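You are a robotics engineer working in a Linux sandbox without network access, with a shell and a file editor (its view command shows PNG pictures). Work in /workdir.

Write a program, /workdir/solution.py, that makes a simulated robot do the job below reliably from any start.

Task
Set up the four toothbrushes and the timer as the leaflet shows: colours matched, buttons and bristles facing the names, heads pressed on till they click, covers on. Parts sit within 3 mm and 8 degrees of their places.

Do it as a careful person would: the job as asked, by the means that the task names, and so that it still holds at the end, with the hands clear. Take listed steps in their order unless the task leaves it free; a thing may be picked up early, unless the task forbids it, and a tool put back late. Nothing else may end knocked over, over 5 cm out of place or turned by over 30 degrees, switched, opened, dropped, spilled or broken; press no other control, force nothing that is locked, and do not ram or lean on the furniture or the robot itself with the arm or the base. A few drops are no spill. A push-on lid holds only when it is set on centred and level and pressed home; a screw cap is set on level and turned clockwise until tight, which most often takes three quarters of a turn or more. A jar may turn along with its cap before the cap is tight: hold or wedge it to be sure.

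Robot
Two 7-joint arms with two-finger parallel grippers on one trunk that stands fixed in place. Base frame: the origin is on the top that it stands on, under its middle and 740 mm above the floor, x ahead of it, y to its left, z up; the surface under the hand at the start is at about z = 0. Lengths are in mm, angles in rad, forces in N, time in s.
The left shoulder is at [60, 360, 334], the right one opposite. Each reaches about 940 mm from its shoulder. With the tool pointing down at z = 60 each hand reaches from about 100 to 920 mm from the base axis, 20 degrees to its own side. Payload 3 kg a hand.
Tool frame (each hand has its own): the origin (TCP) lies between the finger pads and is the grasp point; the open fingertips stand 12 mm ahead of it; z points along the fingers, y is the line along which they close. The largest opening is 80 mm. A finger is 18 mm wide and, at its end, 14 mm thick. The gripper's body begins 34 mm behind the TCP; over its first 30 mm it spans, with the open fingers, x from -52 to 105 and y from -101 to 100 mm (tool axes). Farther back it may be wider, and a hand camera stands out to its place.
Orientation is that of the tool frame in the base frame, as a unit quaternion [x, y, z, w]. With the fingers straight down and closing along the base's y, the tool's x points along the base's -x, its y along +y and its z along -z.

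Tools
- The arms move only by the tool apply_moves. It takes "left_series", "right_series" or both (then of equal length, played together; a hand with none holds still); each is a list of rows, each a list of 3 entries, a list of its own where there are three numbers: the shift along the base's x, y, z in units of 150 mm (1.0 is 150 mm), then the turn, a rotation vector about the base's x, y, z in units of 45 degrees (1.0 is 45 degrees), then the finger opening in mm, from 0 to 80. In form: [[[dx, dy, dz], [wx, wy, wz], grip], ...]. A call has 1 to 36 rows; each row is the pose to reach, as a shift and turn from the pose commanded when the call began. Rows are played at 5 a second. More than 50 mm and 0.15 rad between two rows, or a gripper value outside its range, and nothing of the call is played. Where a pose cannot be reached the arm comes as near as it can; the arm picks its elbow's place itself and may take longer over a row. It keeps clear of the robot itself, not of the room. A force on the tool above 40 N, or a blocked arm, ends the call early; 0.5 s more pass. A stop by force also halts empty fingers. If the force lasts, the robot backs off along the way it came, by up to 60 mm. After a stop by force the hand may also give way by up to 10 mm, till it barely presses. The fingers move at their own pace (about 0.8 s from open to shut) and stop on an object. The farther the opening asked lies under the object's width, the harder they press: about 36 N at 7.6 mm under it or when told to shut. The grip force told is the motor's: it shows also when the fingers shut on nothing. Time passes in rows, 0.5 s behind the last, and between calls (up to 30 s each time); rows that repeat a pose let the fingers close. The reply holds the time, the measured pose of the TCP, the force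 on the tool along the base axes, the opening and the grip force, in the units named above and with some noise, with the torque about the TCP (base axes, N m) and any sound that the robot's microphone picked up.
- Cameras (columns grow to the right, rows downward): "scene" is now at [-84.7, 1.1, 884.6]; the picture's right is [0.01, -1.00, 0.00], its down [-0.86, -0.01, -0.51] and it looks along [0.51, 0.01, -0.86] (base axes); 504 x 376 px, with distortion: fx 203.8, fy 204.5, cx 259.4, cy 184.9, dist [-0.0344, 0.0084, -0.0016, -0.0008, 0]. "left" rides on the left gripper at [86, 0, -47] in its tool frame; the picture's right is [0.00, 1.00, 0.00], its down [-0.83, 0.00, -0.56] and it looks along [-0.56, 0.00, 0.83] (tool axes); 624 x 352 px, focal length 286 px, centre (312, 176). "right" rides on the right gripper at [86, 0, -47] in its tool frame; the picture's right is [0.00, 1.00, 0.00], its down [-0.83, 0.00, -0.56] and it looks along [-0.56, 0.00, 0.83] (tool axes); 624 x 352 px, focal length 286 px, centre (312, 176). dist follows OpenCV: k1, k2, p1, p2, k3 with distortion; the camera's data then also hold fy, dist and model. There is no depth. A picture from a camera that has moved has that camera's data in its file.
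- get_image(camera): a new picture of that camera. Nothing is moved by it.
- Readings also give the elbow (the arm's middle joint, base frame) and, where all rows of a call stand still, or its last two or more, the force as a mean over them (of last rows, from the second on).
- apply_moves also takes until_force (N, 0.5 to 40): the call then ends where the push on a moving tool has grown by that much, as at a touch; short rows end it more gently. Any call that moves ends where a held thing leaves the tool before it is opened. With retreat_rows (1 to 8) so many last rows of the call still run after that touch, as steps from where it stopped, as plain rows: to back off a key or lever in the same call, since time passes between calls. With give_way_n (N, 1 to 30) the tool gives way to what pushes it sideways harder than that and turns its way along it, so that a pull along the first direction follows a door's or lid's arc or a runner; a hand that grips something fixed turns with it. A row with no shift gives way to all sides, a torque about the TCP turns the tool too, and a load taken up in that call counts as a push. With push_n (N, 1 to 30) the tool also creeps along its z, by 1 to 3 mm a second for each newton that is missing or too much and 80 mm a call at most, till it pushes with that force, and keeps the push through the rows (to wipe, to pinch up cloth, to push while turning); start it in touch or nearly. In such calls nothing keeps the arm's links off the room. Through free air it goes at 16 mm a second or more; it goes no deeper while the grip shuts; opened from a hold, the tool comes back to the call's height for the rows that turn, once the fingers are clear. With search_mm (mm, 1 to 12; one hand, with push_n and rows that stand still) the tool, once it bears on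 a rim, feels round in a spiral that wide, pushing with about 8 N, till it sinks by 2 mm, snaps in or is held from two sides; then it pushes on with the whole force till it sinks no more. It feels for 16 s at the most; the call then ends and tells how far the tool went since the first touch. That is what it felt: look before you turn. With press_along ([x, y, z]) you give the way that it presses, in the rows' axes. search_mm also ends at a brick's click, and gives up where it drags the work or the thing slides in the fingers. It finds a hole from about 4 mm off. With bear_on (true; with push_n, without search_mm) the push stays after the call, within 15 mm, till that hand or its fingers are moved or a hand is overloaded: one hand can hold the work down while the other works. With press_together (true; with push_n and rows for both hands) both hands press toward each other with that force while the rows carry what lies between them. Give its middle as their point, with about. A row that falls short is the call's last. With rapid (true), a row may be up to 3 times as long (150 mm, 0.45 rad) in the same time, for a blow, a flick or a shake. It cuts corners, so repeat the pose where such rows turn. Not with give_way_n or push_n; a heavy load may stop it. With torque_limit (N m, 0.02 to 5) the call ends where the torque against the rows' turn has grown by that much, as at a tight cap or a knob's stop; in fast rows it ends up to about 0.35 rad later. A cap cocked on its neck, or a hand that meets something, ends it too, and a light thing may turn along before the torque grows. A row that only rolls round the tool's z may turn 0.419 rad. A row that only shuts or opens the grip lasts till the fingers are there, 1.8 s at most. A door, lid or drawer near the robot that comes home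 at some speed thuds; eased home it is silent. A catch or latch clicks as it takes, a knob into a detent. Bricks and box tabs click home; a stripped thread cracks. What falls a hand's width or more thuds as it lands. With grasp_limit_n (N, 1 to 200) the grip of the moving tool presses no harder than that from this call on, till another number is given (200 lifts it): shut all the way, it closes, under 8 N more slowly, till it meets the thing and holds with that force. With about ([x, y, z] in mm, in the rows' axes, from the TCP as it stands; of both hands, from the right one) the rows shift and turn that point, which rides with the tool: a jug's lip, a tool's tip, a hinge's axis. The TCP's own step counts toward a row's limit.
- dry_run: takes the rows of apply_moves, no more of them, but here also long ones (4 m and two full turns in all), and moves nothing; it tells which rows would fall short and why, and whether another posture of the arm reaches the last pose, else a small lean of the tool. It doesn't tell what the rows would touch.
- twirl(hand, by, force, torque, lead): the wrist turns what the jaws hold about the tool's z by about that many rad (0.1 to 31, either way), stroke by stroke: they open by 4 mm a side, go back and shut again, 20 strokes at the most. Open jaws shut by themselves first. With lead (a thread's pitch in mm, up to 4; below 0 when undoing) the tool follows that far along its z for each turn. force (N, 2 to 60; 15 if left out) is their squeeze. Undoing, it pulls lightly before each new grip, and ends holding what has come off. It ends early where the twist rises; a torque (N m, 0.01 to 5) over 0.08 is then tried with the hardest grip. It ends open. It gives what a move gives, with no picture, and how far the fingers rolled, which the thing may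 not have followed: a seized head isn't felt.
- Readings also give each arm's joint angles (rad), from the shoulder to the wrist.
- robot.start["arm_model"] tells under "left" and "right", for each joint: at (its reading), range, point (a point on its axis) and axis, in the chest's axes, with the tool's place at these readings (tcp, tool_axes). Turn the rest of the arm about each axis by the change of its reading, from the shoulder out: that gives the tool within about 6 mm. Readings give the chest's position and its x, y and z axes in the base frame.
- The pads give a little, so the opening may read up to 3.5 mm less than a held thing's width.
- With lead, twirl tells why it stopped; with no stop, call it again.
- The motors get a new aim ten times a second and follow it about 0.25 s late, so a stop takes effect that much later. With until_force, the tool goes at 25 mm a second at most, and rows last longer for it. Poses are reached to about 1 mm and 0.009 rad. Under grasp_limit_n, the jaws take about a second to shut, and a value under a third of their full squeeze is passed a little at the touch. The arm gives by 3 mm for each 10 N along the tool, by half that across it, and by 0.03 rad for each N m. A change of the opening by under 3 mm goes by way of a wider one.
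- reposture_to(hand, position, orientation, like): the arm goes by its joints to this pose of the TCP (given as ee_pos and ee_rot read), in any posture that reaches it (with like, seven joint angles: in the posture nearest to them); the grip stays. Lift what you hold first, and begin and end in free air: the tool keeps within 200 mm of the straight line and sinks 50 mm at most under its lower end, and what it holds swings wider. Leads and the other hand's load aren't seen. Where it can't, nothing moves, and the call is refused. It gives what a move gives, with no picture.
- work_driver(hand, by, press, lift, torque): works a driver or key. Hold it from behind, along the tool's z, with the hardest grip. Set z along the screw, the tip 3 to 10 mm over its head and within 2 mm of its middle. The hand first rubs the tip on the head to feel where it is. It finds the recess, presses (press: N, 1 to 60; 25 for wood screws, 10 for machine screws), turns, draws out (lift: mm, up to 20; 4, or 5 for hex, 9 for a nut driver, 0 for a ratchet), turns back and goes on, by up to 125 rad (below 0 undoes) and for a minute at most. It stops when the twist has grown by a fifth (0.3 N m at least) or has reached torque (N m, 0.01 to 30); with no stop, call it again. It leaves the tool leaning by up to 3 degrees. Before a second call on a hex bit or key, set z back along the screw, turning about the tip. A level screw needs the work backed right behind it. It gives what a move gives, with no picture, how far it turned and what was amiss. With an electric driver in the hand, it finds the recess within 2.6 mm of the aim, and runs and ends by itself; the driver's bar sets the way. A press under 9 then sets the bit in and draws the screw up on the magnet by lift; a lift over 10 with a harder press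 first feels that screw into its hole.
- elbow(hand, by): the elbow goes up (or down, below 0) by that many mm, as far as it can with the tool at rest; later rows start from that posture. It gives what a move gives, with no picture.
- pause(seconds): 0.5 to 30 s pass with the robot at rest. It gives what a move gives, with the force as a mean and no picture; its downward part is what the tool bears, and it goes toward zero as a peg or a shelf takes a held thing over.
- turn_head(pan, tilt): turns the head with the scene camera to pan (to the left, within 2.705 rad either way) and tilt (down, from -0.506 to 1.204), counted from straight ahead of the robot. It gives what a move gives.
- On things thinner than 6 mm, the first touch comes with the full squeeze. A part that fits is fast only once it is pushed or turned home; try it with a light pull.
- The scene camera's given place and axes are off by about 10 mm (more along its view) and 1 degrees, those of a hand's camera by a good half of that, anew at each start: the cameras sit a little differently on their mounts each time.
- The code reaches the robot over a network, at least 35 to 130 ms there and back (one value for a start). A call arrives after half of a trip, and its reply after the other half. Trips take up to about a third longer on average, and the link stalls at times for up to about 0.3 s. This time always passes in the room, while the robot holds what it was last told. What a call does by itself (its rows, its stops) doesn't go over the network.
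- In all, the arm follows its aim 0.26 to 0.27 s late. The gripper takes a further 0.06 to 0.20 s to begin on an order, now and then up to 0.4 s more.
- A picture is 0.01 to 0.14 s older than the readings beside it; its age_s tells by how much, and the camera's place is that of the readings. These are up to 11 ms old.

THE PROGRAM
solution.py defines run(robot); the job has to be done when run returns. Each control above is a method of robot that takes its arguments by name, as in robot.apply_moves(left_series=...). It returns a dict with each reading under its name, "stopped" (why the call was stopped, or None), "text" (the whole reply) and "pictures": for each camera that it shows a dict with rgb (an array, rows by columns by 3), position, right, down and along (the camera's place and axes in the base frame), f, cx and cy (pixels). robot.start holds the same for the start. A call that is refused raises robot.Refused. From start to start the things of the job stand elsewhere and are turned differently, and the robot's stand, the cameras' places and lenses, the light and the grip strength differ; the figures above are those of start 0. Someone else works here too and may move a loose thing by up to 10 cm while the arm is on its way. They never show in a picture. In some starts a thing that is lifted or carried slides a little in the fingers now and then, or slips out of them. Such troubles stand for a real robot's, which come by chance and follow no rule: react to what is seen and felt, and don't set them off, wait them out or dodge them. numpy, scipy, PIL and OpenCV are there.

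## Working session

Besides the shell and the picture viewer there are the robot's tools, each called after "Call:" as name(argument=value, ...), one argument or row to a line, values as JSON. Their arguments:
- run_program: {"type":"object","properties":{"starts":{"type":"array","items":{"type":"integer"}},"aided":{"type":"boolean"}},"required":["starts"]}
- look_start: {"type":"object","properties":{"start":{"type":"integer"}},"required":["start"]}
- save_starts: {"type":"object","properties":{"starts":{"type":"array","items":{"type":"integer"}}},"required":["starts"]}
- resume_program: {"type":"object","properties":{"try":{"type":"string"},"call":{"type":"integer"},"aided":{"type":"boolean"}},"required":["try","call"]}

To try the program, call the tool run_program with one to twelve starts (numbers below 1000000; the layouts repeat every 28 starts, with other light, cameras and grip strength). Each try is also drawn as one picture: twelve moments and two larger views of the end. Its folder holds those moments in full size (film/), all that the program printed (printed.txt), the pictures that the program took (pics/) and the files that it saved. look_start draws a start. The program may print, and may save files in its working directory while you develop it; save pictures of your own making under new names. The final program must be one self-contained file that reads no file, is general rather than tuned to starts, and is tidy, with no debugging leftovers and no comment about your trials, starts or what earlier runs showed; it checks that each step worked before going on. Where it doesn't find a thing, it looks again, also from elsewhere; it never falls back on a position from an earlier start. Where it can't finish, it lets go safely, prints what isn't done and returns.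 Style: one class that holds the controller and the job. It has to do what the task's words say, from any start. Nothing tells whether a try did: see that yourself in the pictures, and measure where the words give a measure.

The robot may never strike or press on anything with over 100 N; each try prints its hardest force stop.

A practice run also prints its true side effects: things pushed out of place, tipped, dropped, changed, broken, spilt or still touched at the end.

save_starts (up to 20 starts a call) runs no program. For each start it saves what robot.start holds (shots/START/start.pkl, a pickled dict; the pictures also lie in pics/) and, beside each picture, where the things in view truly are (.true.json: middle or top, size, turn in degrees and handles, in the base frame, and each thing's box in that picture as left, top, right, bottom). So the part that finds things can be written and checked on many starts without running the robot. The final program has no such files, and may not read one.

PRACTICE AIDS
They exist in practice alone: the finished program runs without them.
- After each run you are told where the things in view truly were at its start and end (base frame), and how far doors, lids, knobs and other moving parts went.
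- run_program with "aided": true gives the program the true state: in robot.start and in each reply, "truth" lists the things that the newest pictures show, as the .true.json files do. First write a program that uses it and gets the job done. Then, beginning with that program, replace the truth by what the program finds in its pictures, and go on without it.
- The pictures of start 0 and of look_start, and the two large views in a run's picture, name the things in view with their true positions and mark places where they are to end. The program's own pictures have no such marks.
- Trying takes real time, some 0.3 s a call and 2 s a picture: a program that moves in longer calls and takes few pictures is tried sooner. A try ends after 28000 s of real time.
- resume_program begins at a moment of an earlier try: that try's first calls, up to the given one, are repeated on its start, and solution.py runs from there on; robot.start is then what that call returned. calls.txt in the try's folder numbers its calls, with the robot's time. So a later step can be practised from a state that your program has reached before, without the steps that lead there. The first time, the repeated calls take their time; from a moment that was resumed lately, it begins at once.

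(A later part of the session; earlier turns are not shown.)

```bash
cd /workdir && cat build.sh && wc -l src/* && cat src/a_head.py src/b_things.py
```

```text
#!/bin/bash
cd /workdir; cat src/a_head.py src/b_things.py src/c_motion.py src/d_vision.py src/e_job.py > clean.py
if [ "$1" = final ]; then cp clean.py solution.py; else cat clean.py dev2/hooks.py > solution.py; fi
python3 -m pyflakes clean.py 2>/dev/null; python3 -c "import solution"
  155 src/a_head.py
  185 src/b_things.py
  256 src/c_motion.py
  290 src/d_vision.py
  445 src/e_job.py
 1331 total
"""Sets up four toothbrushes and a sand timer in their stand, as the leaflet shows.

Lengths are in mm, forces in N, and poses are 4 x 4 matrices in the base frame. A part's frame has
its origin in the middle of its foot and z along its axis; button, bristles and names face its -y.
"""
from itertools import product
from types import SimpleNamespace as Record

import cv2
import numpy as np
from numpy.linalg import inv, norm
from scipy.optimize import least_squares
from scipy.spatial.transform import Rotation

X, Y, Z = range(3)
DEG = np.pi / 180


def move(x=0.0, y=0.0, z=0.0):
    pose = np.eye(4)
    pose[:3, 3] = x, y, z
    return pose


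def turn(axis, angle):
    """The rotation about a coordinate axis; an array of angles gives a stack of them."""
    pose = np.tile(np.eye(4), np.shape(angle) + (1, 1))
    i, j = (axis + 1) % 3, (axis + 2) % 3
    pose[..., i, i] = pose[..., j, j] = np.cos(angle)
    pose[..., j, i] = np.sin(angle)
    pose[..., i, j] = -np.sin(angle)
    return pose


def twist(six):
    """The pose for a shift and a rotation vector; rows of them give a stack."""
    six = np.array(six, float)
    pose = np.tile(np.eye(4), six.shape[:-1] + (1, 1))
    pose[..., :3, 3], pose[..., :3, :3] = six[..., :3], Rotation.from_rotvec(six[..., 3:]).as_matrix()
    return pose


def per_radian(spread):
    """Three shifts and three turns, with the turns changed from degrees to radians."""
    return np.array(spread) * (1, 1, 1, DEG, DEG, DEG)


def rotation_vector(pose):
    return Rotation.from_matrix(pose[..., :3, :3]).as_rotvec()


def yaws(step, span=360):
    return turn(Z, np.arange(0, span, step) * DEG)


def heading(pose):
    return np.arctan2(pose[1, 0], pose[0, 0])


def apart(pose, other):
    """How far two poses are from each other, in mm and in degrees."""
    return norm((pose - other)[:3, 3]), norm(rotation_vector(pose @ inv(other))) / DEG


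def transform(pose, points):
    return points @ np.swapaxes(pose[..., :3, :3], -1, -2) + pose[..., None, :3, 3]


def prism(pose, half_x, half_y, bottom, top, corner=0.0):
    """An obstacle: a rectangle with rounded corners, drawn out along the pose's z."""
    return np.r_[inv(pose @ move(z=(bottom + top) / 2))[:3].ravel(),
                 half_x - corner, half_y - corner, (top - bottom) / 2, corner]


def distances(points, prisms):
    """Signed distances from points (..., 3) to m prisms, as (..., m)."""
    prisms, points = prisms.astype("f4"), points.astype("f4")
    x, y, z = (np.abs(points @ prisms[:, 4 * k:4 * k + 3].T + prisms[:, 4 * k + 3]) - prisms[:, 12 + k]
               for k in range(3))

    def join(a, b):
        return np.sqrt(np.maximum(a, 0) ** 2 + np.maximum(b, 0) ** 2) + np.minimum(np.maximum(a, b), 0)

    return join(join(x, y) - prisms[:, 15], z)


# ---------------------------------------------------------------------------------------- the robot
HANDS = ("left", "right")
SIDE = {"left": 1, "right": -1}
SHOULDER = {hand: np.array([60.0, 360.0 * SIDE[hand], 334.0]) for hand in HANDS}
JOINT_SIGNS = {"left": np.array([-1, 1, -1, 1, -1, 1, -1]), "right": np.ones(7)}
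UPPER_ARM, FOREARM, WRIST = np.array([[82.5, 0, 316], [-82.5, 0, 384], [-88, 0, 207]])
JOINT_LOW = np.array([-2.7, -1.6, -2.7, 0.45, -2.2, -0.3, -3.5])
JOINT_HIGH = np.array([2.7, 1.6, 2.7, 2.99, 2.2, 2.4, 1.93])
READY = np.array([0, -0.85, 0, 2.8, 0, 1.19, 0])
PARKED = np.array([0, -1.25, 0, 2.45, 0, 1.94, 0])
DOWN = turn(Y, np.pi)
MOUNT = move(86, 0, -47) @ turn(Y, -34.17 * DEG) @ turn(Z, 90 * DEG)
# Spheres (x, y, z, radius) that wrap the third to the sixth link, the hand and a finger.
ARM_SPHERES = [[(30, 0, 250, 75), (82, -40, 316, 68), (82, 40, 316, 68)],
               [(-50, 0, 60, 72), (-82, 0, 125, 70), (-82, 0, 195, 72)],
               [(0, side * y, z, 65) for side in (-1, 1) for y, z in ((50, -120), (60, -55), (70, 0))],
               [(-30, 0, 0, 65), (-88, 0, -15, 60), (-88, 0, 40, 56)]]
HAND_SPHERES = ([(0, y, -55, 23) for y in np.linspace(-82, 82, 11)]
                + [(0, y, -88, 33) for y in np.linspace(-72, 72, 7)]
                + [(0, -52, -125, 36), (0, 0, -128, 50), (0, 52, -125, 36), (-38, 0, -55, 20), (-38, 0, -72, 20),
                   (50, 0, -78, 25), (92, -12, -64, 28), (92, 12, -64, 28)])
# For a finger, y counts outward from the face of its pad.
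FINGER_SPHERES = [(x, 7, z, 6) for x in (-4, 4) for z in (6, -3)] + [(0, 13, -14, 11), (0, 16, -26, 12)]
TRUNK = [prism(move(), 55, 55, 0, 100, 55), prism(turn(Y, -6 * DEG), 35, 35, 0, 950, 20), prism(move(-85), 70, 90, 820, 980)]
TRUNK += [prism(move(x, y), radius, radius, 0, top, radius) for radius, top in ((100, 125), (70, 400))
          for x, y, _ in SHOULDER.values()]


def link_poses(hand, joints):
    """The poses of an arm's seven links, of which the last is the tool."""
    joints = np.asarray(joints) * JOINT_SIGNS[hand]
    offsets = {3: UPPER_ARM, 4: FOREARM, 6: WRIST}
    pose, poses = move(*SHOULDER[hand]), []
    for k in range(7):
        pose = pose @ move(*offsets.get(k, ())) @ turn(Y if k % 2 else Z, joints[..., k])
        poses.append(pose)
    return poses


def postures(hand, tool):
    """The joint angles that reach a tool pose, up to two sets for each sampled angle of the last joint."""
    def about(axis, angle):
        return turn(axis, angle)[:, :3, :3]

    sign = JOINT_SIGNS[hand]
    q7 = np.repeat(np.linspace(JOINT_LOW[6], JOINT_HIGH[6], 140) * sign[6], 2)
    wrist = tool[:3, :3] @ about(Z, -q7)
    span = tool[:3, 3] - wrist @ WRIST - SHOULDER[hand]
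    bend = ((span ** 2).sum(1) - UPPER_ARM @ UPPER_ARM - FOREARM @ FOREARM) / (2 * norm(UPPER_ARM) * norm(FOREARM))
    q4 = np.arccos(bend.clip(-1, 1)) + np.arctan2(*UPPER_ARM[::2]) - np.arctan2(*FOREARM[::2])
    inner, outer = about(Y, -q4) @ UPPER_ARM + FOREARM, np.einsum("nji,nj->ni", wrist, span)
    roll = -outer[:, Y] / inner[:, X]
    q5 = np.arcsin(roll.clip(-1, 1))
    q5[1::2] = np.copysign(np.pi, q5[1::2]) - q5[1::2]
    q6 = np.arctan2(np.cos(q5) * inner[:, X], inner[:, Z]) - np.arctan2(outer[:, X], outer[:, Z])
    q6 = (q6 + 2) % (2 * np.pi) - 2
    upper = wrist @ about(Y, -q6) @ about(Z, -q5) @ about(Y, -q4)
    flip = np.where(upper[:, 2, 0] > 0, -1, 1)
    q1 = np.arctan2(flip * upper[:, 1, 2], flip * upper[:, 0, 2])
    q2 = flip * np.arccos(upper[:, 2, 2].clip(-1, 1))
    q3 = np.arctan2(flip * upper[:, 2, 1], -flip * upper[:, 2, 0])
    joints = np.stack([q1, q2, q3, q4, q5, q6, q7], 1) * sign
    return joints[(abs(bend) < 1) & (abs(roll) < 1) & ((joints > JOINT_LOW) & (joints < JOINT_HIGH)).all(1)]


def differences(hand, joints, other):
    """How far postures are from another one, by the elbow's place and the joints beyond it."""
    elbows = link_poses(hand, np.vstack([joints, other]))[3][:, :3, 3]
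    return norm(np.c_[(elbows[:-1] - elbows[-1]) / 200, (joints - other)[:, 3:]], axis=1)


# --------------------------------------------------------------------------------------- the things
# A colour is a stretch in the plane of log(red / green) and log(green / blue), and a tolerance.
COLOURS = {
    "blue": ((-0.06, -0.13), (-0.27, -0.33), 0.06),
    "pink": ((0.32, -0.02), (0.52, 0.0), 0.08),
    "green": ((-0.12, 0.27), (-0.30, 0.52), 0.10),
    "orange": ((0.34, 0.24), (0.56, 0.75), 0.06),
    "purple": ((0.24, -0.12), (0.22, -0.34), 0.075),
    "aqua": ((-0.04, 0.07), (-0.12, -0.04), 0.035),
    "grey": ((0.0, -0.02), (0.08, 0.09), 0.04),
    "white": ((-0.03, -0.02), (0.12, 0.15), 0.04),
}
WOOD = np.array([0.19, 0.27])
HOLES = {"blue": -112, "pink": -56, "purple": 0, "green": 56, "orange": 112}
PANEL_RADIUS, PANEL_ANGLE = 12.9, 32.3
ROW = (-84, -28, 28, 84)
# What stands on the trays: x, y, radius and height of cups, pegs and pins.
HANDLE_TRAY = [(x, 45, 17, 22) for x in ROW] + [(x, -45, 6, 18) for x in ROW]
HEAD_TRAY = [(x, 0, 3, 16) for x in ROW] + [(x, -60, 5, 12) for x in ROW] + [(0, 60, 17, 22)]
TRAY_ROWS = {"handle": (0, 45, 4), "ring": (0, -45, 10), "head": (1, 0, 4)}
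LABELS = {"blue": (-111.94, 18.8), "pink": (-56.08, 19.68), "green": (56.25, 19.06), "orange": (111.78, 18.9)}


def loft(colour, *levels, x=0.0, y=0.0, lines=()):
    """A convex piece through circles (z, radius) or rounded rectangles (z, half x, half y, corner).

    Its lines are closed curves that show on its faces, as rows of a point and the face's normal."""
    levels = np.array([level if len(level) == 4 else level + level[1:] * 2 for level in levels], float)
    angle = (np.arange(32) + 0.5) * np.pi / 16
    way = np.c_[np.cos(angle), np.sin(angle)]
    points = [np.c_[np.sign(way) * (level[1:3] - level[3]) + way * level[3] + (x, y), np.full(32, level[0])]
              for level in levels]
    return Record(colour=colour, points=np.vstack(points), centre=np.array([x, y, levels[:, 0].mean()]), lines=lines,
                  size=(*levels[:, 1:3].max(0), levels[0, 0], levels[-1, 0], levels[:, 3].max()))


def rim(radius, z):
    return np.array([(radius * np.cos(a), radius * np.sin(a), z, 0, 0, 1) for a in np.arange(32) * np.pi / 16])


def panel():
    arc = np.linspace(-PANEL_ANGLE, PANEL_ANGLE, 7) * DEG
    return np.array([(PANEL_RADIUS * np.sin(a), -PANEL_RADIUS * np.cos(a), z, np.sin(a), -np.cos(a), 0)
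                     for z, angles in ((40, arc), (100, arc[::-1])) for a in angles])


def circles(radius, *heights, y=0.0):
    return np.array([(radius * np.cos(a), y + radius * np.sin(a), z)
                     for z in heights for a in np.arange(0.5, 6) * np.pi / 3])


def frame_of_marks(half_x, half_y, z):
    steps = np.linspace(-0.8, 0.8, 6)
    return np.array([(half_x * a, half_y * b, z) for s in (-1, 1) for t in steps for a, b in ((s, t), (t, s))])


def new_thing(kind, colour=None):
    """A thing's model. Pieces give its outline and bulk the room that it takes; marks (colour, weight,
    points) tell where its colours show and, with a weight below zero, where they must not."""
    bulk = None
    if kind == "timer":
        pieces = [loft(colour, (0, 12), (1, 12.8), (26.5, 12.8)), loft(None, (26.5, 12), (82, 12)),
                  loft(colour, (82.3, 12.8), (92.5, 12.8), (94, 11.5))]
        marks = [(colour, 0.7, circles(8, 89)), (colour, 0.5, circles(8, 5, 16)),
                 (colour, -0.7, circles(20, 11, 50, 88)), (colour, -0.1, circles(4, 73))]
    elif kind == "handle":
        pieces = [loft(colour, (0, 13), (45, 13), (100, 12.7), (117.6, 10.6), lines=[rim(10.6, 117.6), panel()]),
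                  loft("white", (118, 6.15), (125.5, 6.15), lines=[rim(6.15, 125.5)]), loft(None, (126, 2.1), (148, 2.1))]
        marks = [(colour, 1.3, circles(9, 28, 35, 70, 104, 111)), (colour, -1.5, circles(21, 35, 75, 110, 135))]
    elif kind == "ring":
        pieces = [loft(colour, (0, 10.25), (8, 10.25), lines=[rim(10.25, 8), rim(6.7, 8)])]
        marks = [(colour, 1, circles(8.6, 5, 8)), (colour, -1, circles(17, 4))]
    elif kind == "head":
        pieces = [loft(colour, (0, 6.8), (21, 6.75), (34, 4.8), (46, 3.3)), loft(colour, (46, 3.3), (58, 3.3)),
                  loft(colour, (55.5, 4.2, 2.1, 1), (57.5, 5.7, 2.1, 1), (77.7, 5.7, 2.1, 1), (79.7, 4.2, 2.1, 1), y=1.2),
                  loft(colour, (57.5, 4.85, 5, 1), (77.6, 4.85, 5, 1), y=-6)]
        marks = [("thin", 1, np.r_[circles(3, 10, 25), circles(1, 45), circles(2, 64, 74)]),
                 ("thin", -0.7, circles(14, 15, 45, 70))]
    elif kind == "cover":
        pieces = [loft(colour, *[(z, 8.4 - inset, 9.6 - inset, 1.4 - inset) for z, inset in
                                 ((0, 1.3), (0.4, 0.4), (1.4, 0), (28.6, 0), (29.6, 0.4), (30, 1.3))])]
        marks = [(colour, 1, circles(6, 10, 20, 28)), (colour, -0.7, circles(18, 4, 26))]
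    elif kind == "stand":
        pieces = [loft(name, (30, half, 9.6, 0), x=x, y=-29) for name, (x, half) in LABELS.items()]
        pieces += [loft(None, (0, 148, 53, 18), (30, 148, 53, 18))]
        marks = [(name, 0.35, np.array([(x + a, -29 + b, 30) for a in (-15, 0, 15) for b in (-6, 6)]))
                 for name, (x, _) in sorted(LABELS.items(), key=lambda label: label[0] != "green")]
        marks += [("white", 0.25, frame_of_marks(140, 44, 30))]
        bulk = [(move(), 145, 50, 0, 30, 18)]
    elif kind == "tray":
        pieces = [loft("grey", (0, 120, 100, 10), (11, 120, 100, 10))]
        marks = [("grey", 1, frame_of_marks(110, 90, 8)), ("grey", -1, frame_of_marks(130, 110, 6))]
        bulk = [(move(), 120, 100, 0, 4)] + [edge for side in (-1, 1) for edge in
                                             ((move(117 * side), 4, 100, 0, 14), (move(y=97 * side), 120, 4, 0, 14))]
    elif kind == "leaflet":
        pieces = [loft(None, (0, 210, 0.5, 0), (265, 210, 0.5, 0))]
        pieces[0].points[32:, Y] += 145
        across = np.linspace(-200, 200, 21)
        sides = np.array([(side, 0.55 * z, z) for side in (-1, 1) for z in range(10, 100, 10)])
        marks = [("grey", 0.5, np.array([(x, 4, 7) for x in across])), ("grey", 0.5, sides * (203, 1, 1)),
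                 ("grey", -0.5, np.array([(x, -7, 0) for x in across])), ("grey", -0.5, sides * (217, 1, 1))]
        bulk = [(move(y=20) @ turn(X, -np.arctan2(145, 265)), 220, 25, 0, 315), (move(y=165), 220, 40, 0, 270)]
    else:
        pieces = []
        marks = [("warm", side, np.array([(x, -side * y, 0) for x in range(-160, 161, 16) for y in (4, 10, 18)]))
                 for side in (1, -1)]
        bulk = [(move(y=490), 2000, 500, 0, 2000)]
    bulk = bulk or [(move(*piece.centre[:2]), *piece.size) for piece in pieces]
    return Record(kind=kind, colour=colour, pieces=pieces, marks=marks, bulk=bulk, pose=None, seat=None)


def is_lying(thing):
    return bool(thing.pose[Z, Z] < 0.98)


def middle_of(part):
    return part.pose @ move(z=KINDS[part.kind].length / 2)


def ends_of(part):
    """The changes that leave a part as it is and that turn it end for end."""
    return move(), move(z=KINDS[part.kind].length) @ turn(Y, np.pi)


def prisms_of(thing, pose):
    return [prism(pose @ frame, *size) for frame, *size in thing.bulk]


def finger_pieces(opening):
    return [loft(None, (bottom, half_x, half_y, 1), (top, half_x, half_y, 1), y=side * (opening / 2 + y))
            for side in (-1, 1) for bottom, top, half_x, half_y, y in ((-8, 12, 9.5, 7.5, 7), (-34, -6, 12, 13, 15))]


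def unlikeness(colour, tone):
    """How far pixels are from a colour, in units of its tolerance."""
    start, end, tolerance = COLOURS[colour]
    way, offset = np.subtract(end, start, dtype="f4"), tone[..., :2] - np.array(start, "f4")
    offset -= (offset @ way / (way @ way)).clip(0, 1)[..., None] * way
    return np.sqrt(offset[..., 0] ** 2 + offset[..., 1] ** 2) / tolerance


def likeness(colour, tone):
    """How well pixels match a colour; "thin" is white that stands out, "warm" tells wood from wall."""
    if colour == "warm":
        return (tone[..., 1].clip(0.12, 0.42) - 0.23) * 8
    if colour == "thin":
        return likeness("white", tone) * (tone[..., 2] / 0.15 - 0.4).clip(0, 1)
    return np.exp(-0.5 * unlikeness(colour, tone) ** 2)


# ------------------------------------------------------------------------------------------ the job
def hold(height, spins, width, cost=0.0, play=2, swivels=(0,)):
    """Ways to grip a part at one height, as poses of the tool in its frame. Steep ones may stand off its axis.

    The play is how much the width may differ there. A grasp that costs ROUGH or more only serves to move a part aside."""
    return [Record(pose=move(z=height) @ turn(Z, spin * DEG) @ move(np.sign(tilt) * aside) @ turn(X, swivel * DEG)
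                   @ turn(Y, tilt * DEG) @ DOWN, width=width, play=play, opening=width + play + 9, cost=cost + aside / 4)
            for spin, swivel, tilt in product(spins, swivels, range(-90, 91, 15))
            for aside in ((0, 5, 9) if abs(tilt) >= 45 else (0,))]


ANY_SPIN, ROUGH = range(0, 360, 15), 12
# For each kind of part: its length and radius, the turn (degrees) after which it looks the same, what it sits
# on, its seat's offset and height, the depth over which it slides home and the force at which it is there.
KINDS = {
    "timer": Record(length=94, radius=13, period=15, base="stand", offset=0, height=8, depth=22, force=7,
                    grasps=hold(86, ANY_SPIN, 25) + sum((hold(z, ANY_SPIN, 24.5, 8) for z in (60, 38, 18)), [])),
    "handle": Record(length=148, radius=13, period=360, base="stand", offset=0, height=8, depth=22, force=7,
                     grasps=hold(113, range(45, 136, 15), 24.5) + hold(113, range(150, 391, 15), 24.5, 3)
                     + hold(119, ANY_SPIN, 23.5, 6) + hold(100, ANY_SPIN, 25, 5) + hold(65, ANY_SPIN, 25, 9)),
    "ring": Record(length=8, radius=10, period=15, base="handle", offset=0, height=126, depth=8, force=5,
                   grasps=hold(14, ANY_SPIN, 20)),
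    "head": Record(length=80, radius=7, period=360, base="handle", offset=0, height=134, depth=22, force=9,
                   grasps=hold(70, (90, 270), 11.5) + hold(70, ANY_SPIN, 13.5, ROUGH, 5)),
    "cover": Record(length=30, radius=9, period=180, base="head", offset=-3, height=186, depth=28, force=5,
                    grasps=hold(24, (90, 270), 16.2) + hold(24, (0, 180), 19.2) + hold(31, (90, 270), 16.2, 2.5)
                    + hold(31, (0, 180), 19.2, 2.5) + hold(15, range(0, 360, 90), 26, ROUGH, 11, (-135, -90, -45, 45, 90, 135))),
}
HOVERS = (110, 65)
# Looks at the table (x, y) and at the stand (place along it): azimuth, pitch and distance follow.
SURVEY = [(400, 380, 0, 75, 420), (330, 480, 90, 62, 400), (220, 330, 180, 62, 400), (330, 150, -90, 62, 400),
          (400, 120, 0, 62, 420)]
STAND_LOOKS = [(-50, 70, 72, 260), (0, 0, 45, 270), (60, -90, 62, 250), (0, -170, 56, 270)]
```

```bash
cd /workdir && cat src/c_motion.py
```

```text
class Station:
    """The controller and the job. One hand works at a time while the other arm is parked.

    A step that does not work raises RuntimeError; the job then looks again and carries on."""

    def __init__(self, robot):
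        self.robot, self.state = robot, dict(robot.start)
        self.random = np.random.default_rng(0)
        self.hand, self.grip, self.clicked = None, 80.0, False
        self.load = self.grasp = self.rooms = self.stances = None
        self.troubles, self.attempts, self.reviewed = 0, 0, set()
        self.mounts = {hand: MOUNT for hand in HANDS}
        self.casts, self.slants, self.failed = {hand: [] for hand in HANDS}, [], []
        self.stand, self.leaflet = new_thing("stand"), new_thing("leaflet")
        self.trays, self.walls = [new_thing("tray") for _ in HANDS], [new_thing("wall") for _ in range(3)]
        for wall, pose in zip(self.walls, (move(y=520), move(y=-520) @ turn(Z, np.pi), move(670) @ turn(Z, -np.pi / 2))):
            wall.pose = pose
        self.parts = [new_thing("timer", "purple")]
        self.parts += [new_thing(kind, colour or name) for kind, colour in
                       (("handle", None), ("ring", None), ("head", "white"), ("cover", "aqua")) for name in LABELS]
        self.things = [self.stand, self.leaflet, *self.walls, *self.trays, *self.parts]

    # ------------------------------------------------------------------------------------- moving
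    def call(self, name, **arguments):
        reply = getattr(self.robot, name)(**arguments)
        reply["stopped"] = reply["stopped"] or "leant on" in reply["text"]
        self.state.update(reply)
        self.clicked |= any(word in str(reply.get("heard")) for word in ("snap", "click"))
        if self.load and self.opening() < self.grasp.width / 2:
            self.load.pose, self.load = None, None
            raise RuntimeError("a part slipped out of the fingers")
        return reply

    def joints(self, hand):
        return np.array(self.state[hand + "_joint angles"])

    def opening(self):
        return self.state[self.hand + "_opening"]

    def tool(self):
        pose = move(*self.state[self.hand + "_ee_pos"])
        pose[:3, :3] = Rotation.from_quat(self.state[self.hand + "_ee_rot"]).as_matrix()
        return pose

    def series(self, poses):
        here = self.tool()
        return {self.hand + "_series": [[((pose - here)[:3, 3] / 150).tolist(),
                                         (rotation_vector(pose @ inv(here)) / (45 * DEG)).tolist(),
                                         float(self.grip)] for pose in poses]}

    def play(self, poses, **options):
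        """Moves the hand through the poses and tells whether nothing stopped it."""
        return not any(self.call("apply_moves", **self.series(poses[first:first + 20]), **options)["stopped"]
                       for first in range(0, len(poses), 20))

    def glide(self, goal, step=25, **options):
        """Moves the hand in a straight line and tells whether nothing stopped it."""
        here = self.tool()
        change = np.r_[(goal - here)[:3, 3], rotation_vector(goal @ inv(here))]
        count = 1 + int(max(norm(change[:3]) / step, norm(change[3:]) / 0.1))
        shares = np.arange(1, count + 1)[:, None] / count
        return self.play(move(*here[:3, 3]) @ twist(shares * change) @ move(*-here[:3, 3]) @ here, **options)

    def settle(self, goal, tolerance=0.3):
        """Brings the hand to a pose through free air, correcting until it is there."""
        for _ in range(4):
            if not self.glide(goal):
                break
            shift, angle = apart(self.tool(), goal)
            if shift < tolerance and angle < tolerance:
                break
        if max(apart(self.tool(), goal)) > tolerance + 2:
            raise RuntimeError("the hand did not get to its place")

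    def can_get_to(self, goal, part):
        """Tells whether a straight move from the present posture reaches a pose, clear of all but the part."""
        obstacles = self.obstacles(self.hand, leave_out=part)
        cost, _ = self.reach(self.hand, goal, self.opening(), obstacles, least=-5, near=self.joints(self.hand))
        return cost < np.inf and "short by" not in self.call("dry_run", **self.series([goal]))["text"]

    def set_grip(self, opening):
        self.grip = opening
        self.play([self.tool()])

    def swing(self, joints):
        """Moves the arm by its joints."""
        pose = link_poses(self.hand, joints)[-1]
        self.call("reposture_to", hand=self.hand, position=pose[:3, 3].tolist(), like=joints.tolist(),
                  orientation=Rotation.from_matrix(pose[:3, :3]).as_quat().tolist())

    def use(self, hand):
        """Parks the arm at work and brings out the given one, if any."""
        if hand == self.hand:
            return
        if self.hand:
            self.travel(READY)
            self.swing(PARKED)
        self.hand = hand
        if hand:
            self.swing(READY)

    # ----------------------------------------------------------------------------------- planning
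    def obstacles(self, hand, leave_out=None, blanket=False, idle=None):
        """The room, the robot's other parts and the things. The blanket covers what may stand unseen."""
        links = link_poses(HANDS[hand == "left"], PARKED if idle is None else idle)
        found = TRUNK + [prism(move(), 2000, 2000, -100, 0), prism(move(950), 500, 2000, 630, 2000),
                         prism(links[0], 64, 134, -85, 64, 15),
                         prism(links[2] @ move(45), 110, 120, 0, 390, 70), prism(links[3] @ move(-60), 95, 130, -60, 450, 70),
                         prism(links[5] @ move(-60), 90, 70, -70, 100, 40), prism(links[6] @ move(30), 90, 108, -140, 14, 30)]
        for thing in self.things:
            if thing.pose is not None and thing is not leave_out and thing is not self.load:
                found += prisms_of(thing, thing.pose)
        if blanket:
            unseen = any(part.pose is None for part in self.parts if part.kind == "handle")
            found += [prism(move(), 2000, 2000, 0, 160 if unseen else 100), prism(move(900), 250, 2000, 0, 160)]
        if self.leaflet.pose is None:
            found += [prism(move(930), 480, 400, 0, 270)]
        return np.array(found)

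    def gaps(self, links, opening, obstacles, laden=False):
        """The clearance to each obstacle, for the poses of an arm's links or for a tool pose alone."""
        spheres = HAND_SPHERES + [(x, side * (y + opening / 2), z, radius)
                                  for x, y, z, radius in FINGER_SPHERES for side in (-1, 1)]
        if laden:
            axis = np.linspace((0, 0, 6), (0, 0, KINDS[self.load.kind].length - 6), 8)
            spheres += [(*centre, 15) for centre in transform(inv(self.grasp.pose), axis)]
        groups = [(link, np.array(group)) for link, group in zip(links[::-1], [spheres, *ARM_SPHERES[::-1]])]
        centres = np.concatenate([transform(link, group[:, :3]) for link, group in groups], -2)
        radii = np.concatenate([group[:, 3] for _, group in groups])
        return (distances(centres, obstacles) - radii[:, None]).min(-2)

    def reach(self, hand, tool, opening, obstacles, least=1, laden=False, near=None):
        """How awkward and tight it is to take a tool pose (inf if impossible), and the posture for it.

        Given a posture near by, it is the one that a straight move from there leads to."""
        if self.gaps([tool], opening, obstacles, laden).min() < least:
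            return np.inf, None
        joints = postures(hand, tool)
        if near is not None:
            change = differences(hand, joints, near)
            joints = joints[change <= change.min(initial=1.3)]
        if not len(joints):
            return np.inf, None
        slack = np.minimum(joints - JOINT_LOW, JOINT_HIGH - joints)
        costs = (660 - link_poses(hand, joints)[3][:, Z, 3]) / 70 + 60 * (np.maximum(0.18 - slack, 0) ** 2).sum(1)
        costs += 0.6 * joints[:, 2] ** 2 + 0.5 * joints[:, 4] ** 2
        order = costs.argsort()[:(costs < costs.min() + 5).sum()]
        order = order[::1 + len(order) // 14]
        gap = self.gaps(link_poses(hand, joints[order]), opening, obstacles, laden).min(1)
        costs = np.where(gap > least, costs[order] + (np.maximum(least + 8 - gap, 0) / 4) ** 2, np.inf)
        return costs.min(), joints[order[costs.argmin()]]

    def route(self, start, goal, clear):
        """Postures to pass from start to goal: direct, over the top, or else found by growing random trees."""
        def lifted(joints, height):
            tool = link_poses(self.hand, joints)[-1]
            above = postures(self.hand, move(z=height - tool[Z, 3]) @ tool) if height > tool[Z, 3] + 20 else []
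            return [above[norm(above - joints, axis=1).argmin()]] if len(above) else []

        for via, height in product(([], [np.r_[READY[:6], (start[6] + goal[6]) / 2]]), range(0, 451, 50)):
            route = [start] + lifted(start, height) + via + lifted(goal, height) + [goal]
            if all(map(clear, route, route[1:])):
                return route
        trees = [[start]], [[goal]]
        for k in range(3000):
            own, other = trees[k % 2], trees[1 - k % 2]
            aim = self.random.normal((start + goal + READY) / 3, np.array([.3, .3, .1, .3, .1, .3, .3]) + abs(goal - start) / 2)
            stem = min(own, key=lambda way: norm(way[-1] - aim))
            node = stem[-1] + (aim.clip(JOINT_LOW + 0.1, JOINT_HIGH - 0.1) - stem[-1]) * self.random.uniform(0.1, 1)
            tool = link_poses(self.hand, node)[-1]
            if tool[Z, 3] < 520 and tool[Z, Z] < -0.2 and clear(stem[-1], node):
                own.append(stem + [node])
                mate = min(other, key=lambda way: norm(way[-1] - node))
                if clear(node, mate[-1]):
                    return (own[-1] + mate[::-1])[::1 - 2 * (k % 2)]
        raise RuntimeError("there is no clear way for the arm")

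    def travel(self, goal):
        """Takes the arm at work to a posture, with what it holds, clear of everything."""
        start = self.joints(self.hand)
        obstacles = self.obstacles(self.hand, blanket=True, idle=self.joints(HANDS[self.hand == "left"]))

        def gaps(joints):
            return self.gaps(link_poses(self.hand, joints), max(self.opening(), self.grip), obstacles, bool(self.load))

        ends = gaps(np.array([start, goal])).min(0)
        wanted = np.minimum(25, ends - 1 - abs(ends) / 5)
        route = self.route(start, goal, lambda a, b: (gaps(np.linspace(a, b, 3 + int(norm(b - a) / 0.04))) >= wanted).all())
        for a, b in zip(route, route[1:]):
            self.leg(a, b)

    def leg(self, start, goal):
        """Moves the joints evenly, in pieces so short that the tool keeps near a straight line."""
        tools = link_poses(self.hand, np.linspace(start, goal, 9))[-1]
        if abs(tools[:, :3, 3] - np.linspace(tools[0, :3, 3], tools[-1, :3, 3], 9)).max() > 35:
            self.leg(start, (start + goal) / 2)
            return self.leg((start + goal) / 2, goal)
        try:
            self.swing(goal)
        except self.robot.Refused:
            all(self.glide(tool) for tool in tools[2::2])
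        if self.state["stopped"] or apart(self.tool(), tools[-1])[0] > 15:
            raise RuntimeError("the arm was stopped on its way")

    def stance(self, part, place, hand, grasp):
        """The cost of holding a part at a place, and the ways to draw back from it and to lift off it."""
        tool = place @ grasp.pose
        if tool[Z, Z] > -0.17 or abs(tool[Z, Y]) > 0.35:
            return Record(cost=np.inf)
        key = hand, grasp.width, (tool.round(1) + 0).tobytes(), (place[:3, 3].round() + 0).tobytes()
        if key in self.stances:
            return self.stances[key]
        obstacles = np.vstack([self.rooms[hand], *prisms_of(part, place)])
        cost, joints = self.reach(hand, tool, grasp.opening, obstacles)

        def leave(way):
            for hover, near in product(HOVERS, (joints, None)) if cost < np.inf else ():
                effort, posture = self.reach(hand, move(*hover * way) @ tool, grasp.opening, obstacles, near=near)
                if effort < np.inf:
                    effort = effort / 2 + self.reach(hand, tool, grasp.opening, obstacles, near=posture)[0]
                if effort < np.inf:
                    return Record(cost=effort + (HOVERS[0] - hover) / 15, hover=hover, joints=posture)
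            return Record(cost=np.inf)

        back, above = leave(-tool[:3, Z]), leave(np.eye(3)[Z])
        doubt = sum(8 for other, failed in self.failed if other == hand and max(apart(failed, tool)) < 9)
        self.stances[key] = Record(cost=max(back.cost, above.cost) + doubt, back=back, above=above)
        return self.stances[key]

    def holds(self, part, extra=()):
        """The ways (hand, grasp) to have a part in the hand. Planning for it begins here."""
        self.rooms, self.stances = {hand: np.vstack([self.obstacles(hand, leave_out=part), *extra]) for hand in HANDS}, {}
        return [(self.hand, self.grasp)] if self.load else list(product(HANDS, KINDS[part.kind].grasps))

    def plan(self, part, pose, targets, holds, name=None):
        """The best of the holds and targets for moving a part; with no pose it is held already."""
        def awkwardness(hold):
            hand, grasp = hold
            leans = [np.arccos(-(place @ grasp.pose)[Z, Z].clip(-1, 1)) for place in (pose, targets[0]) if place is not None]
            return grasp.cost + norm(leans) ** 2 * 6 + 0.5 * (hand != self.hand) if max(leans) < 80 * DEG else np.inf

        best = Record(cost=60, hand=None)
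        for cost, (hand, grasp) in sorted(zip(map(awkwardness, holds), holds), key=lambda option: option[0]):
            if cost >= best.cost:
                break
            taking = Record(cost=0, back=Record(joints=self.joints(hand))) if pose is None else self.stance(part, pose, hand, grasp)
            for target in targets if cost + taking.cost < best.cost else []:
                putting = self.stance(part, target, hand, grasp)
                if putting.cost < np.inf:
                    total = cost + taking.cost + putting.cost + 0.1 * abs(taking.back.joints - putting.above.joints)[6]
                    if total < best.cost:
                        best = Record(cost=total, part=part, hand=hand, grasp=grasp, target=target, name=name,
                                      taking=taking, putting=putting)
        return best if best.hand else None
```

```bash
cd /workdir && cat src/d_vision.py
```

```text
    # ------------------------------------------------------------------------------------- seeing
    def new_view(self, picture):
        """A picture with what goes with it. Its camera's axes are finer than the tool's reading."""
        hand, tool, axes = self.hand, self.tool(), np.eye(4)
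        axes[:3, :3] = Rotation.from_matrix(np.c_[picture["right"], picture["down"], picture["along"]]).as_matrix()
        fine = move(*tool[:3, 3]) @ axes @ inv(MOUNT) @ move(*MOUNT[:3, 3])
        self.slants.append(rotation_vector(tool @ inv(fine)))
        image = picture["rgb"].astype("f4")
        logs = np.log(cv2.GaussianBlur(image, (0, 0), 0.7) + 8)
        relief = cv2.morphologyEx(logs[..., 2], cv2.MORPH_TOPHAT, np.ones((21, 21)))
        tone = np.dstack([logs[..., :2] - logs[..., 1:], relief])
        sample = tone[::6, ::6, :2].reshape(-1, 2)
        wood = sample[(abs(sample - WOOD) < 0.1).all(1)]
        if len(wood) > len(sample) / 4:
            self.casts[hand].append(np.median(wood, 0) - WOOD)
        tone[..., :2] -= np.median(self.casts[hand] or [0], 0)
        return Record(hand=hand, image=image, tone=tone, likeness={}, tool=fine, opening=self.opening(),
                      focal=float(picture["f"]), centre=np.array([picture["cx"], picture["cy"]], "f4") - 0.5)

    def snap(self):
        """Takes a picture with the hand at work, once it is at rest."""
        self.call("pause", seconds=0.5)
        picture = self.call("get_image", camera=self.hand)["pictures"][self.hand]
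        view = self.new_view(picture)
        if self.load:
            self.load.pose = self.tool_in(view) @ inv(self.grasp.pose)
        return view

    def look_at(self, point, azimuth, pitch, distance):
        """Looks at a point from as near the given direction as the arm can; gives one view or none."""
        obstacles, best = self.obstacles(self.hand, blanket=True), (np.inf, None)
        options = [((swing / 25) ** 2 + (dip / 12) ** 2 + (scale != 1), azimuth + swing, pitch + dip, distance * scale)
                   for swing, dip, scale in product(range(-180, 180, 20), (0, -12, 12, 24), (1, 1.2, 0.85, 1.5))]
        for cost, azimuth, pitch, distance in sorted(options):
            if cost < best[0] and pitch <= 92:
                camera = move(*point) @ turn(Z, azimuth * DEG) @ turn(Y, (pitch + 90) * DEG) @ turn(Z, 90 * DEG) @ move(z=-distance)
                effort, joints = self.reach(self.hand, camera @ inv(MOUNT), 80, obstacles, 10, bool(self.load))
                best = min(best, (cost + effort, joints), key=lambda option: option[0])
        if best[0] == np.inf:
            return []
        self.grip = self.grip if self.load else 80
        self.travel(best[1])
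        return [self.snap()]

    def tool_in(self, view):
        tool = view.tool.copy()
        tool[:3, :3] = twist([0, 0, 0, *np.mean(self.slants, 0)])[:3, :3] @ tool[:3, :3]
        return tool

    def camera(self, view):
        return self.tool_in(view) @ self.mounts[view.hand]

    @staticmethod
    def project(view, pose, points):
        """Pixels of points whose frame has the given pose in the camera."""
        points = transform(pose, points)
        return view.centre + view.focal * points[..., :2] / np.maximum(points[..., 2:], 5)

    def render(self, view, things):
        """Paints the wide things, then the rest from far to near: each pixel holds the number of a piece."""
        base = inv(self.camera(view))
        bodies = [(Record(pieces=finger_pieces(view.opening)), inv(self.mounts[view.hand]))]
        bodies += [(thing, base @ thing.pose) for thing in things if thing.pose is not None]
        shown = []
        for (thing, pose), piece in ((body, piece) for body in bodies for piece in body[0].pieces):
            points = piece.points[transform(pose, piece.points)[:, Z] > 8]
            if len(points):
                pixels = self.project(view, pose, points).astype("f4")
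                hull = cv2.convexHull(pixels, returnPoints=False)[:, 0]
                depth = norm(transform(pose, piece.centre)) + 1000 * (piece.size[X] > 100)
                shown.append(Record(thing=thing, colour=piece.colour, lines=piece.lines, points=points[hull],
                                    pixels=pixels[hull], depth=depth))
        shown.sort(key=lambda piece: -piece.depth)
        canvas = np.zeros(view.image.shape[:2], "u1")
        for number, piece in enumerate(shown, 1):
            cv2.fillConvexPoly(canvas, np.rint(piece.pixels * 8).astype("i4"), number, shift=3)
        return canvas, shown

    def evidence(self, thing, poses, views, marks=None):
        """How well the pictures bear out each pose, up to about 1. What other things explain counts for nothing."""
        marks = marks or thing.marks
        places = [transform(np.asarray(poses), points).reshape(-1, 3).astype("f4") for _, _, points in marks]
        sums, counts = np.zeros((2, len(marks), len(poses)))
        for view in views:
            canvas = self.render(view, [other for other in self.things if other is not thing and other.kind != "tray"])[0]
            free = np.pad(cv2.dilate(canvas, np.ones((3, 3)))[1:-1, 1:-1] == 0, 1).ravel()
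            height, width = canvas.shape
            for k, (colour, _, _) in enumerate(marks):
                if colour not in view.likeness:
                    view.likeness[colour] = likeness(colour, view.tone).ravel().astype("f2")
                u, v = self.project(view, inv(self.camera(view)).astype("f4"), places[k]).T + 0.5
                index = (v.clip(0, height - 1).astype(int) * width + u.clip(0, width - 1).astype(int)).reshape(len(poses), -1)
                counts[k] += free[index].mean(1)
                sums[k] += (free[index] * view.likeness[colour][index]).mean(1, dtype="f4")
        return np.array([mark[1] for mark in marks]) @ (sums / (counts + 0.3))

    def best_of(self, thing, poses, views):
        scores = self.evidence(thing, poses, views)
        return poses[scores.argmax()], scores.max()

    def climb(self, thing, pose, views, spread):
        """Improves a pose by trying ever nearer ones; the spread is for shifts (mm) and turns (degrees)."""
        middle = np.vstack([mark[2] for mark in thing.marks]).mean(0, keepdims=True)
        for share in (1, 0.7, 0.4):
            centre = move(*transform(pose, middle)[0])
            changes = self.random.normal(size=(300, 6)) * per_radian(spread) * share
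            changes[0] = 0
            scores = self.evidence(thing, centre @ twist(changes) @ inv(centre) @ pose, views)
            pose = centre @ twist(changes[scores.argsort()[-8:]].mean(0)) @ inv(centre) @ pose
        return pose, scores.max()

    def sweep(self, thing, views, attitudes, area, step=5):
        """Yields the best places in an area (low and high corner) for a thing that rests in one of the attitudes."""
        colour, _, points = thing.marks[0]
        middles = transform(attitudes, points).mean(1)
        grid = np.mgrid[area[0][X]:area[1][X]:step, area[0][Y]:area[1][Y]:step, 0:1].reshape(3, -1).T
        if thing.kind in KINDS:
            grid = grid[distances(grid, np.array(TRUNK)).min(1) > 25]
            grid[:, Z] = self.floor_at(grid)
        spots = twist(np.c_[grid, 0 * grid])
        patch = circles(100 if thing.kind == "tray" else 3 if thing.kind == "head" else 7, middles[0, Z])
        hints = self.evidence(thing, spots, views, [(colour, 1, patch)])
        centred = np.array([move(*-middle[:2]) @ attitude for middle, attitude in zip(middles, attitudes)])
        poses = (spots[hints.argsort()[-max(300, 9000 // len(attitudes)):], None] @ centred).reshape(-1, 4, 4)
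        scores, places = self.evidence(thing, poses, views), transform(poses, points).mean(1)
        while True:
            yield poses[scores.argmax()]
            scores[norm(places - places[scores.argmax()], axis=1) < 50] = -1

    def edges(self, thing, view, span):
        """Matches the thing's visible outline and lines with edges up to so many pixels away.

        A row holds a point, its edge's pixel, normal and quality, and then the quality all along the normal."""
        canvas, shown = self.render(view, self.things)
        pose, found = inv(self.camera(view)) @ thing.pose, [np.zeros((0, 9 + 4 * span))]
        colours = np.array([None] + [piece.colour if piece.thing is thing else None for piece in shown])
        sunk = thing.kind in ("handle", "timer") and not is_lying(thing)
        for number, piece in enumerate(shown, 1):
            for curve in [piece.points, *piece.lines] if colours[number] and len(piece.points) > 2 else []:
                corners = self.project(view, pose, curve[:, :3])
                sides = np.roll(corners, -1, 0) - corners
                lengths = norm(sides, axis=1) + 1e-6
                along = np.arange(0.5, lengths.sum(), max(2, lengths.sum() / 150))
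                k = np.searchsorted(lengths.cumsum()[:-1], along)
                share = ((along - lengths.cumsum()[k]) / lengths[k] + 1)[:, None]
                points = curve[k] * (1 - share) + np.roll(curve, -1, 0)[k] * share
                points, faces, normals = points[:, :3], points[:, 3:], sides[k][:, ::-1] / lengths[k, None] * (1, -1)
                pixels = self.project(view, pose, points)
                inner, outer = (canvas[tuple(np.rint(pixels + step * normals).clip(0, np.array(canvas.shape[::-1]) - 1)
                                             .astype(int).T[::-1])] for step in (-1.5, 2.5))
                keep = ((pixels > 3) & (pixels < np.array(canvas.shape[::-1]) - 4)).all(1)
                keep &= transform(thing.pose, points)[:, Z] > (31 if sunk else -10)
                if faces.size:
                    rays = inv(pose)[:3, 3] - points
                    keep &= (inner == number) & (outer == number) & ((rays * faces).sum(1) > 0.15 * norm(rays, axis=1))
                else:
                    keep &= (inner == number) & (outer < number) & (colours[outer] != piece.colour)
                if keep.any():
                    edges = self.step_edges(view, pixels[keep], normals[keep], span, piece.colour, faces.size > 0)
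                    found.append(np.c_[points[keep], edges])
        return np.vstack(found)

    @staticmethod
    def step_edges(view, pixels, normals, span, colour, crease):
        """Finds along each normal where the colour ends or, for a crease, where it has a step of any kind."""
        offsets = np.arange(-span - 2, span + 2.1, 0.5)
        lines = pixels[:, None] + offsets[:, None] * normals[:, None]

        def read(image, aside=0.0):
            places = (lines + aside * normals[:, None, ::-1] * (1, -1)).astype("f4")
            return cv2.remap(image, places, None, cv2.INTER_LINEAR, borderMode=cv2.BORDER_REPLICATE)

        profile = (read(view.image, -0.8) + read(view.image) + read(view.image, 0.8)) / 3
        slope = norm(profile[:, 2:] - profile[:, :-2], axis=2)[:, 2:-2]
        before, here, after = slope[:, :-2], slope[:, 1:-1], slope[:, 2:]
        unlike = unlikeness(colour, read(view.tone))
        inside, outside = np.minimum(unlike[:, :-8], unlike[:, 1:-7]), unlike[:, 8:]
        quality = ((here > before) & (here >= after)) * here ** 2 / (here ** 2 + 60)
        if crease:
            quality /= 1 + (np.minimum(inside, outside) / 2.5) ** 2
        else:
            quality *= (0.6 + (outside - inside) / 4).clip(0, 1) / (1 + (inside / 2.5) ** 2)
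        best = np.arange(len(pixels)), (quality * np.exp(-0.5 * (offsets[4:-4] / span) ** 2)).argmax(1)
        bend = np.minimum(before[best] - 2 * here[best] + after[best], -1e-3)
        offset = offsets[4:-4][best[1]] + (0.25 * (before[best] - after[best]) / bend).clip(-0.25, 0.25)
        return np.c_[pixels + offset[:, None] * normals, normals, quality[best], quality]

    def misses(self, view, pose, matches):
        """How many pixels the outline lies off its matched edges, for a pose in the camera."""
        return ((self.project(view, pose, matches[:, :3]) - matches[:, 3:5]) * matches[:, 5:7]).sum(1)

    def fit(self, thing, views, spread, frame=None):
        """Refines a thing's pose on its edges and gives the share of them that the pictures bear out.

        The spread tells how far it may shift (mm) and turn (degrees) in a frame, by default at its foot.
        A wide search by trial comes first, then least squares on the nearest edges."""
        frame = move(*thing.pose[:3, 3]) if frame is None else frame
        scale, relative, change = per_radian(spread), inv(frame) @ thing.pose, np.zeros(6)
        cameras = [inv(self.camera(view)) @ frame for view in views]
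        for span in (24, 3, 2):
            matches = [self.edges(thing, view, span) for view in views]
            quality, profiles = np.split(np.vstack(matches)[:, 7:], [1], 1)

            def misses(trial):
                pose = twist(trial * scale) @ relative
                return np.concatenate([self.misses(view, camera @ pose, found)
                                       for view, camera, found in zip(views, cameras, matches)])

            slopes = np.stack([misses(change + step) - misses(change) for step in np.eye(6) / 100], 1) * 100
            if span > 3:
                change = self.best_change(profiles, slopes)
            for tolerance in (1.5, 1, 0.7) if span <= 3 else ():
                error = misses(change)
                weighted = slopes.T * quality[:, 0] / (1 + (error / tolerance) ** 2)
                change -= np.linalg.solve(weighted @ slopes + np.eye(6), weighted @ error + change)
            thing.pose = frame @ twist(change * scale) @ relative
        return (quality[:, 0] / (1 + misses(change) ** 4)).sum() / (len(quality) + 5)

    def best_change(self, profiles, slopes):
        """The change of a pose, in units of its spread, that lays the most points on edges."""
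        every = 1 + len(slopes) // 400
        profiles, slopes, change = profiles[::every], slopes[::every], np.zeros(6)
        steps = np.arange(profiles.shape[1]) / 2
        for share, blur in ((1.3, 1.5), (0.5, 1.2), (0.2, 0.8)):
            smooth = (profiles @ np.exp(-0.5 * ((steps[:, None] - steps) / blur) ** 2)).clip(0, 1)
            trials = change + self.random.normal(size=(1500, 6)) * share * slopes.any(0)
            trials[0] = change
            index = (trials @ slopes.T * 2 + len(steps) / 2).clip(0, len(steps) - 1).astype(int)
            scores = smooth[np.arange(len(slopes)), index].sum(1) / (len(slopes) + 5) - 0.004 * (trials ** 2).sum(1)
            change = trials[scores.argmax()]
        return change

    def calibrate(self, views):
        """Finds how each camera really sits on its hand, together with the stand's pose, from the name labels.

        Gives the share of their outlines that fits then, for the worse camera."""
        stand, mounts, change = self.stand.pose, dict(self.mounts), np.zeros(15)
        scale = np.r_[20, 20, 0.2, np.tile([4, 4, 7, 0.01, 0.01, 0.01], 2)]

        def apply(trial):
            trial = trial * scale
            self.stand.pose = stand @ move(*trial[:2]) @ turn(Z, trial[2])
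            self.mounts = {hand: mounts[hand] @ twist(six) for hand, six in zip(HANDS, trial[3:].reshape(2, 6))}

        def misses(trial, matches):
            apply(trial)
            return np.concatenate([self.misses(view, inv(tool @ self.mounts[view.hand]) @ self.stand.pose, found)
                                   for view, tool, found in matches] + [trial * 0.5])

        for leeway in (8, 3, 0.5):
            matches = []
            for view in views:
                apply(change)
                support = self.fit(self.stand, [view], (leeway, leeway, leeway / 2, 0, 0, leeway / 6))
                found = self.edges(self.stand, view, 2)
                matches.append((view, self.tool_in(view), found[(found[:, 7] > 0.3) & (support > 0.4)]))
            change = least_squares(misses, change, loss="soft_l1", f_scale=0.3, max_nfev=20, args=[matches]).x
        apply(change)
        return min(self.fit(self.stand, [view for view in views if view.hand == hand], np.zeros(6)) for hand in HANDS)

    def face(self, handle, views):
        """Turns a handle's pose about its axis if the white panel with the button is seen well off its place."""
        around = yaws(1)
        points = transform(around, np.array([(0, -PANEL_RADIUS, z) for z in (44, 49, 60, 65, 70, 91, 96)], float))
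        votes = np.zeros(len(around))
        for view in views:
            pose = inv(self.camera(view)) @ handle.pose
            toward = inv(pose)[:3, 3] - points
            facing = (toward * points)[..., :2].sum(2) / norm(toward, axis=2) / PANEL_RADIUS
            pixels = self.project(view, pose, points).astype("f4")
            canvas, shown = self.render(view, self.things)
            own = [number for number, piece in enumerate(shown, 1) if piece.thing is handle]
            weight = np.isin(cv2.remap(canvas, pixels, None, cv2.INTER_NEAREST), own) * (facing - 0.25).clip(0)
            tone = cv2.remap(view.tone, pixels, None, cv2.INTER_LINEAR)
            colour, white = (unlikeness(name, tone) * COLOURS[name][2] for name in (handle.colour, "white"))
            votes += (weight * ((colour - white) / 0.05).clip(-1, 1)).sum(1) * (200 / norm(pose[:3, 3])) ** 2
        change = 180 - abs(np.arange(360) - 180)
        scores = sum(np.roll(votes, shift) for shift in np.flatnonzero(change < PANEL_ANGLE)) - 0.1 * change.clip(0, 50)
        if change[scores.argmax()] > 6:
            handle.pose = handle.pose @ around[scores.argmax()]

    def is_reversed(self, cover, views):
        """Tells a lying cover's ends apart: the open one lets more of the table's colour through."""
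        warmth = []
        for height, way in ((0, -1), (KINDS["cover"].length, 1)):
            view = max(views, key=lambda view: way * (inv(cover.pose) @ self.camera(view))[Z, 3])
            pixels = self.project(view, inv(self.camera(view)) @ cover.pose, circles(3, height)).astype("f4")
            warmth.append(cv2.remap(view.tone, pixels[None], None, cv2.INTER_LINEAR)[..., :2].mean())
        return warmth[0] < warmth[1]
```

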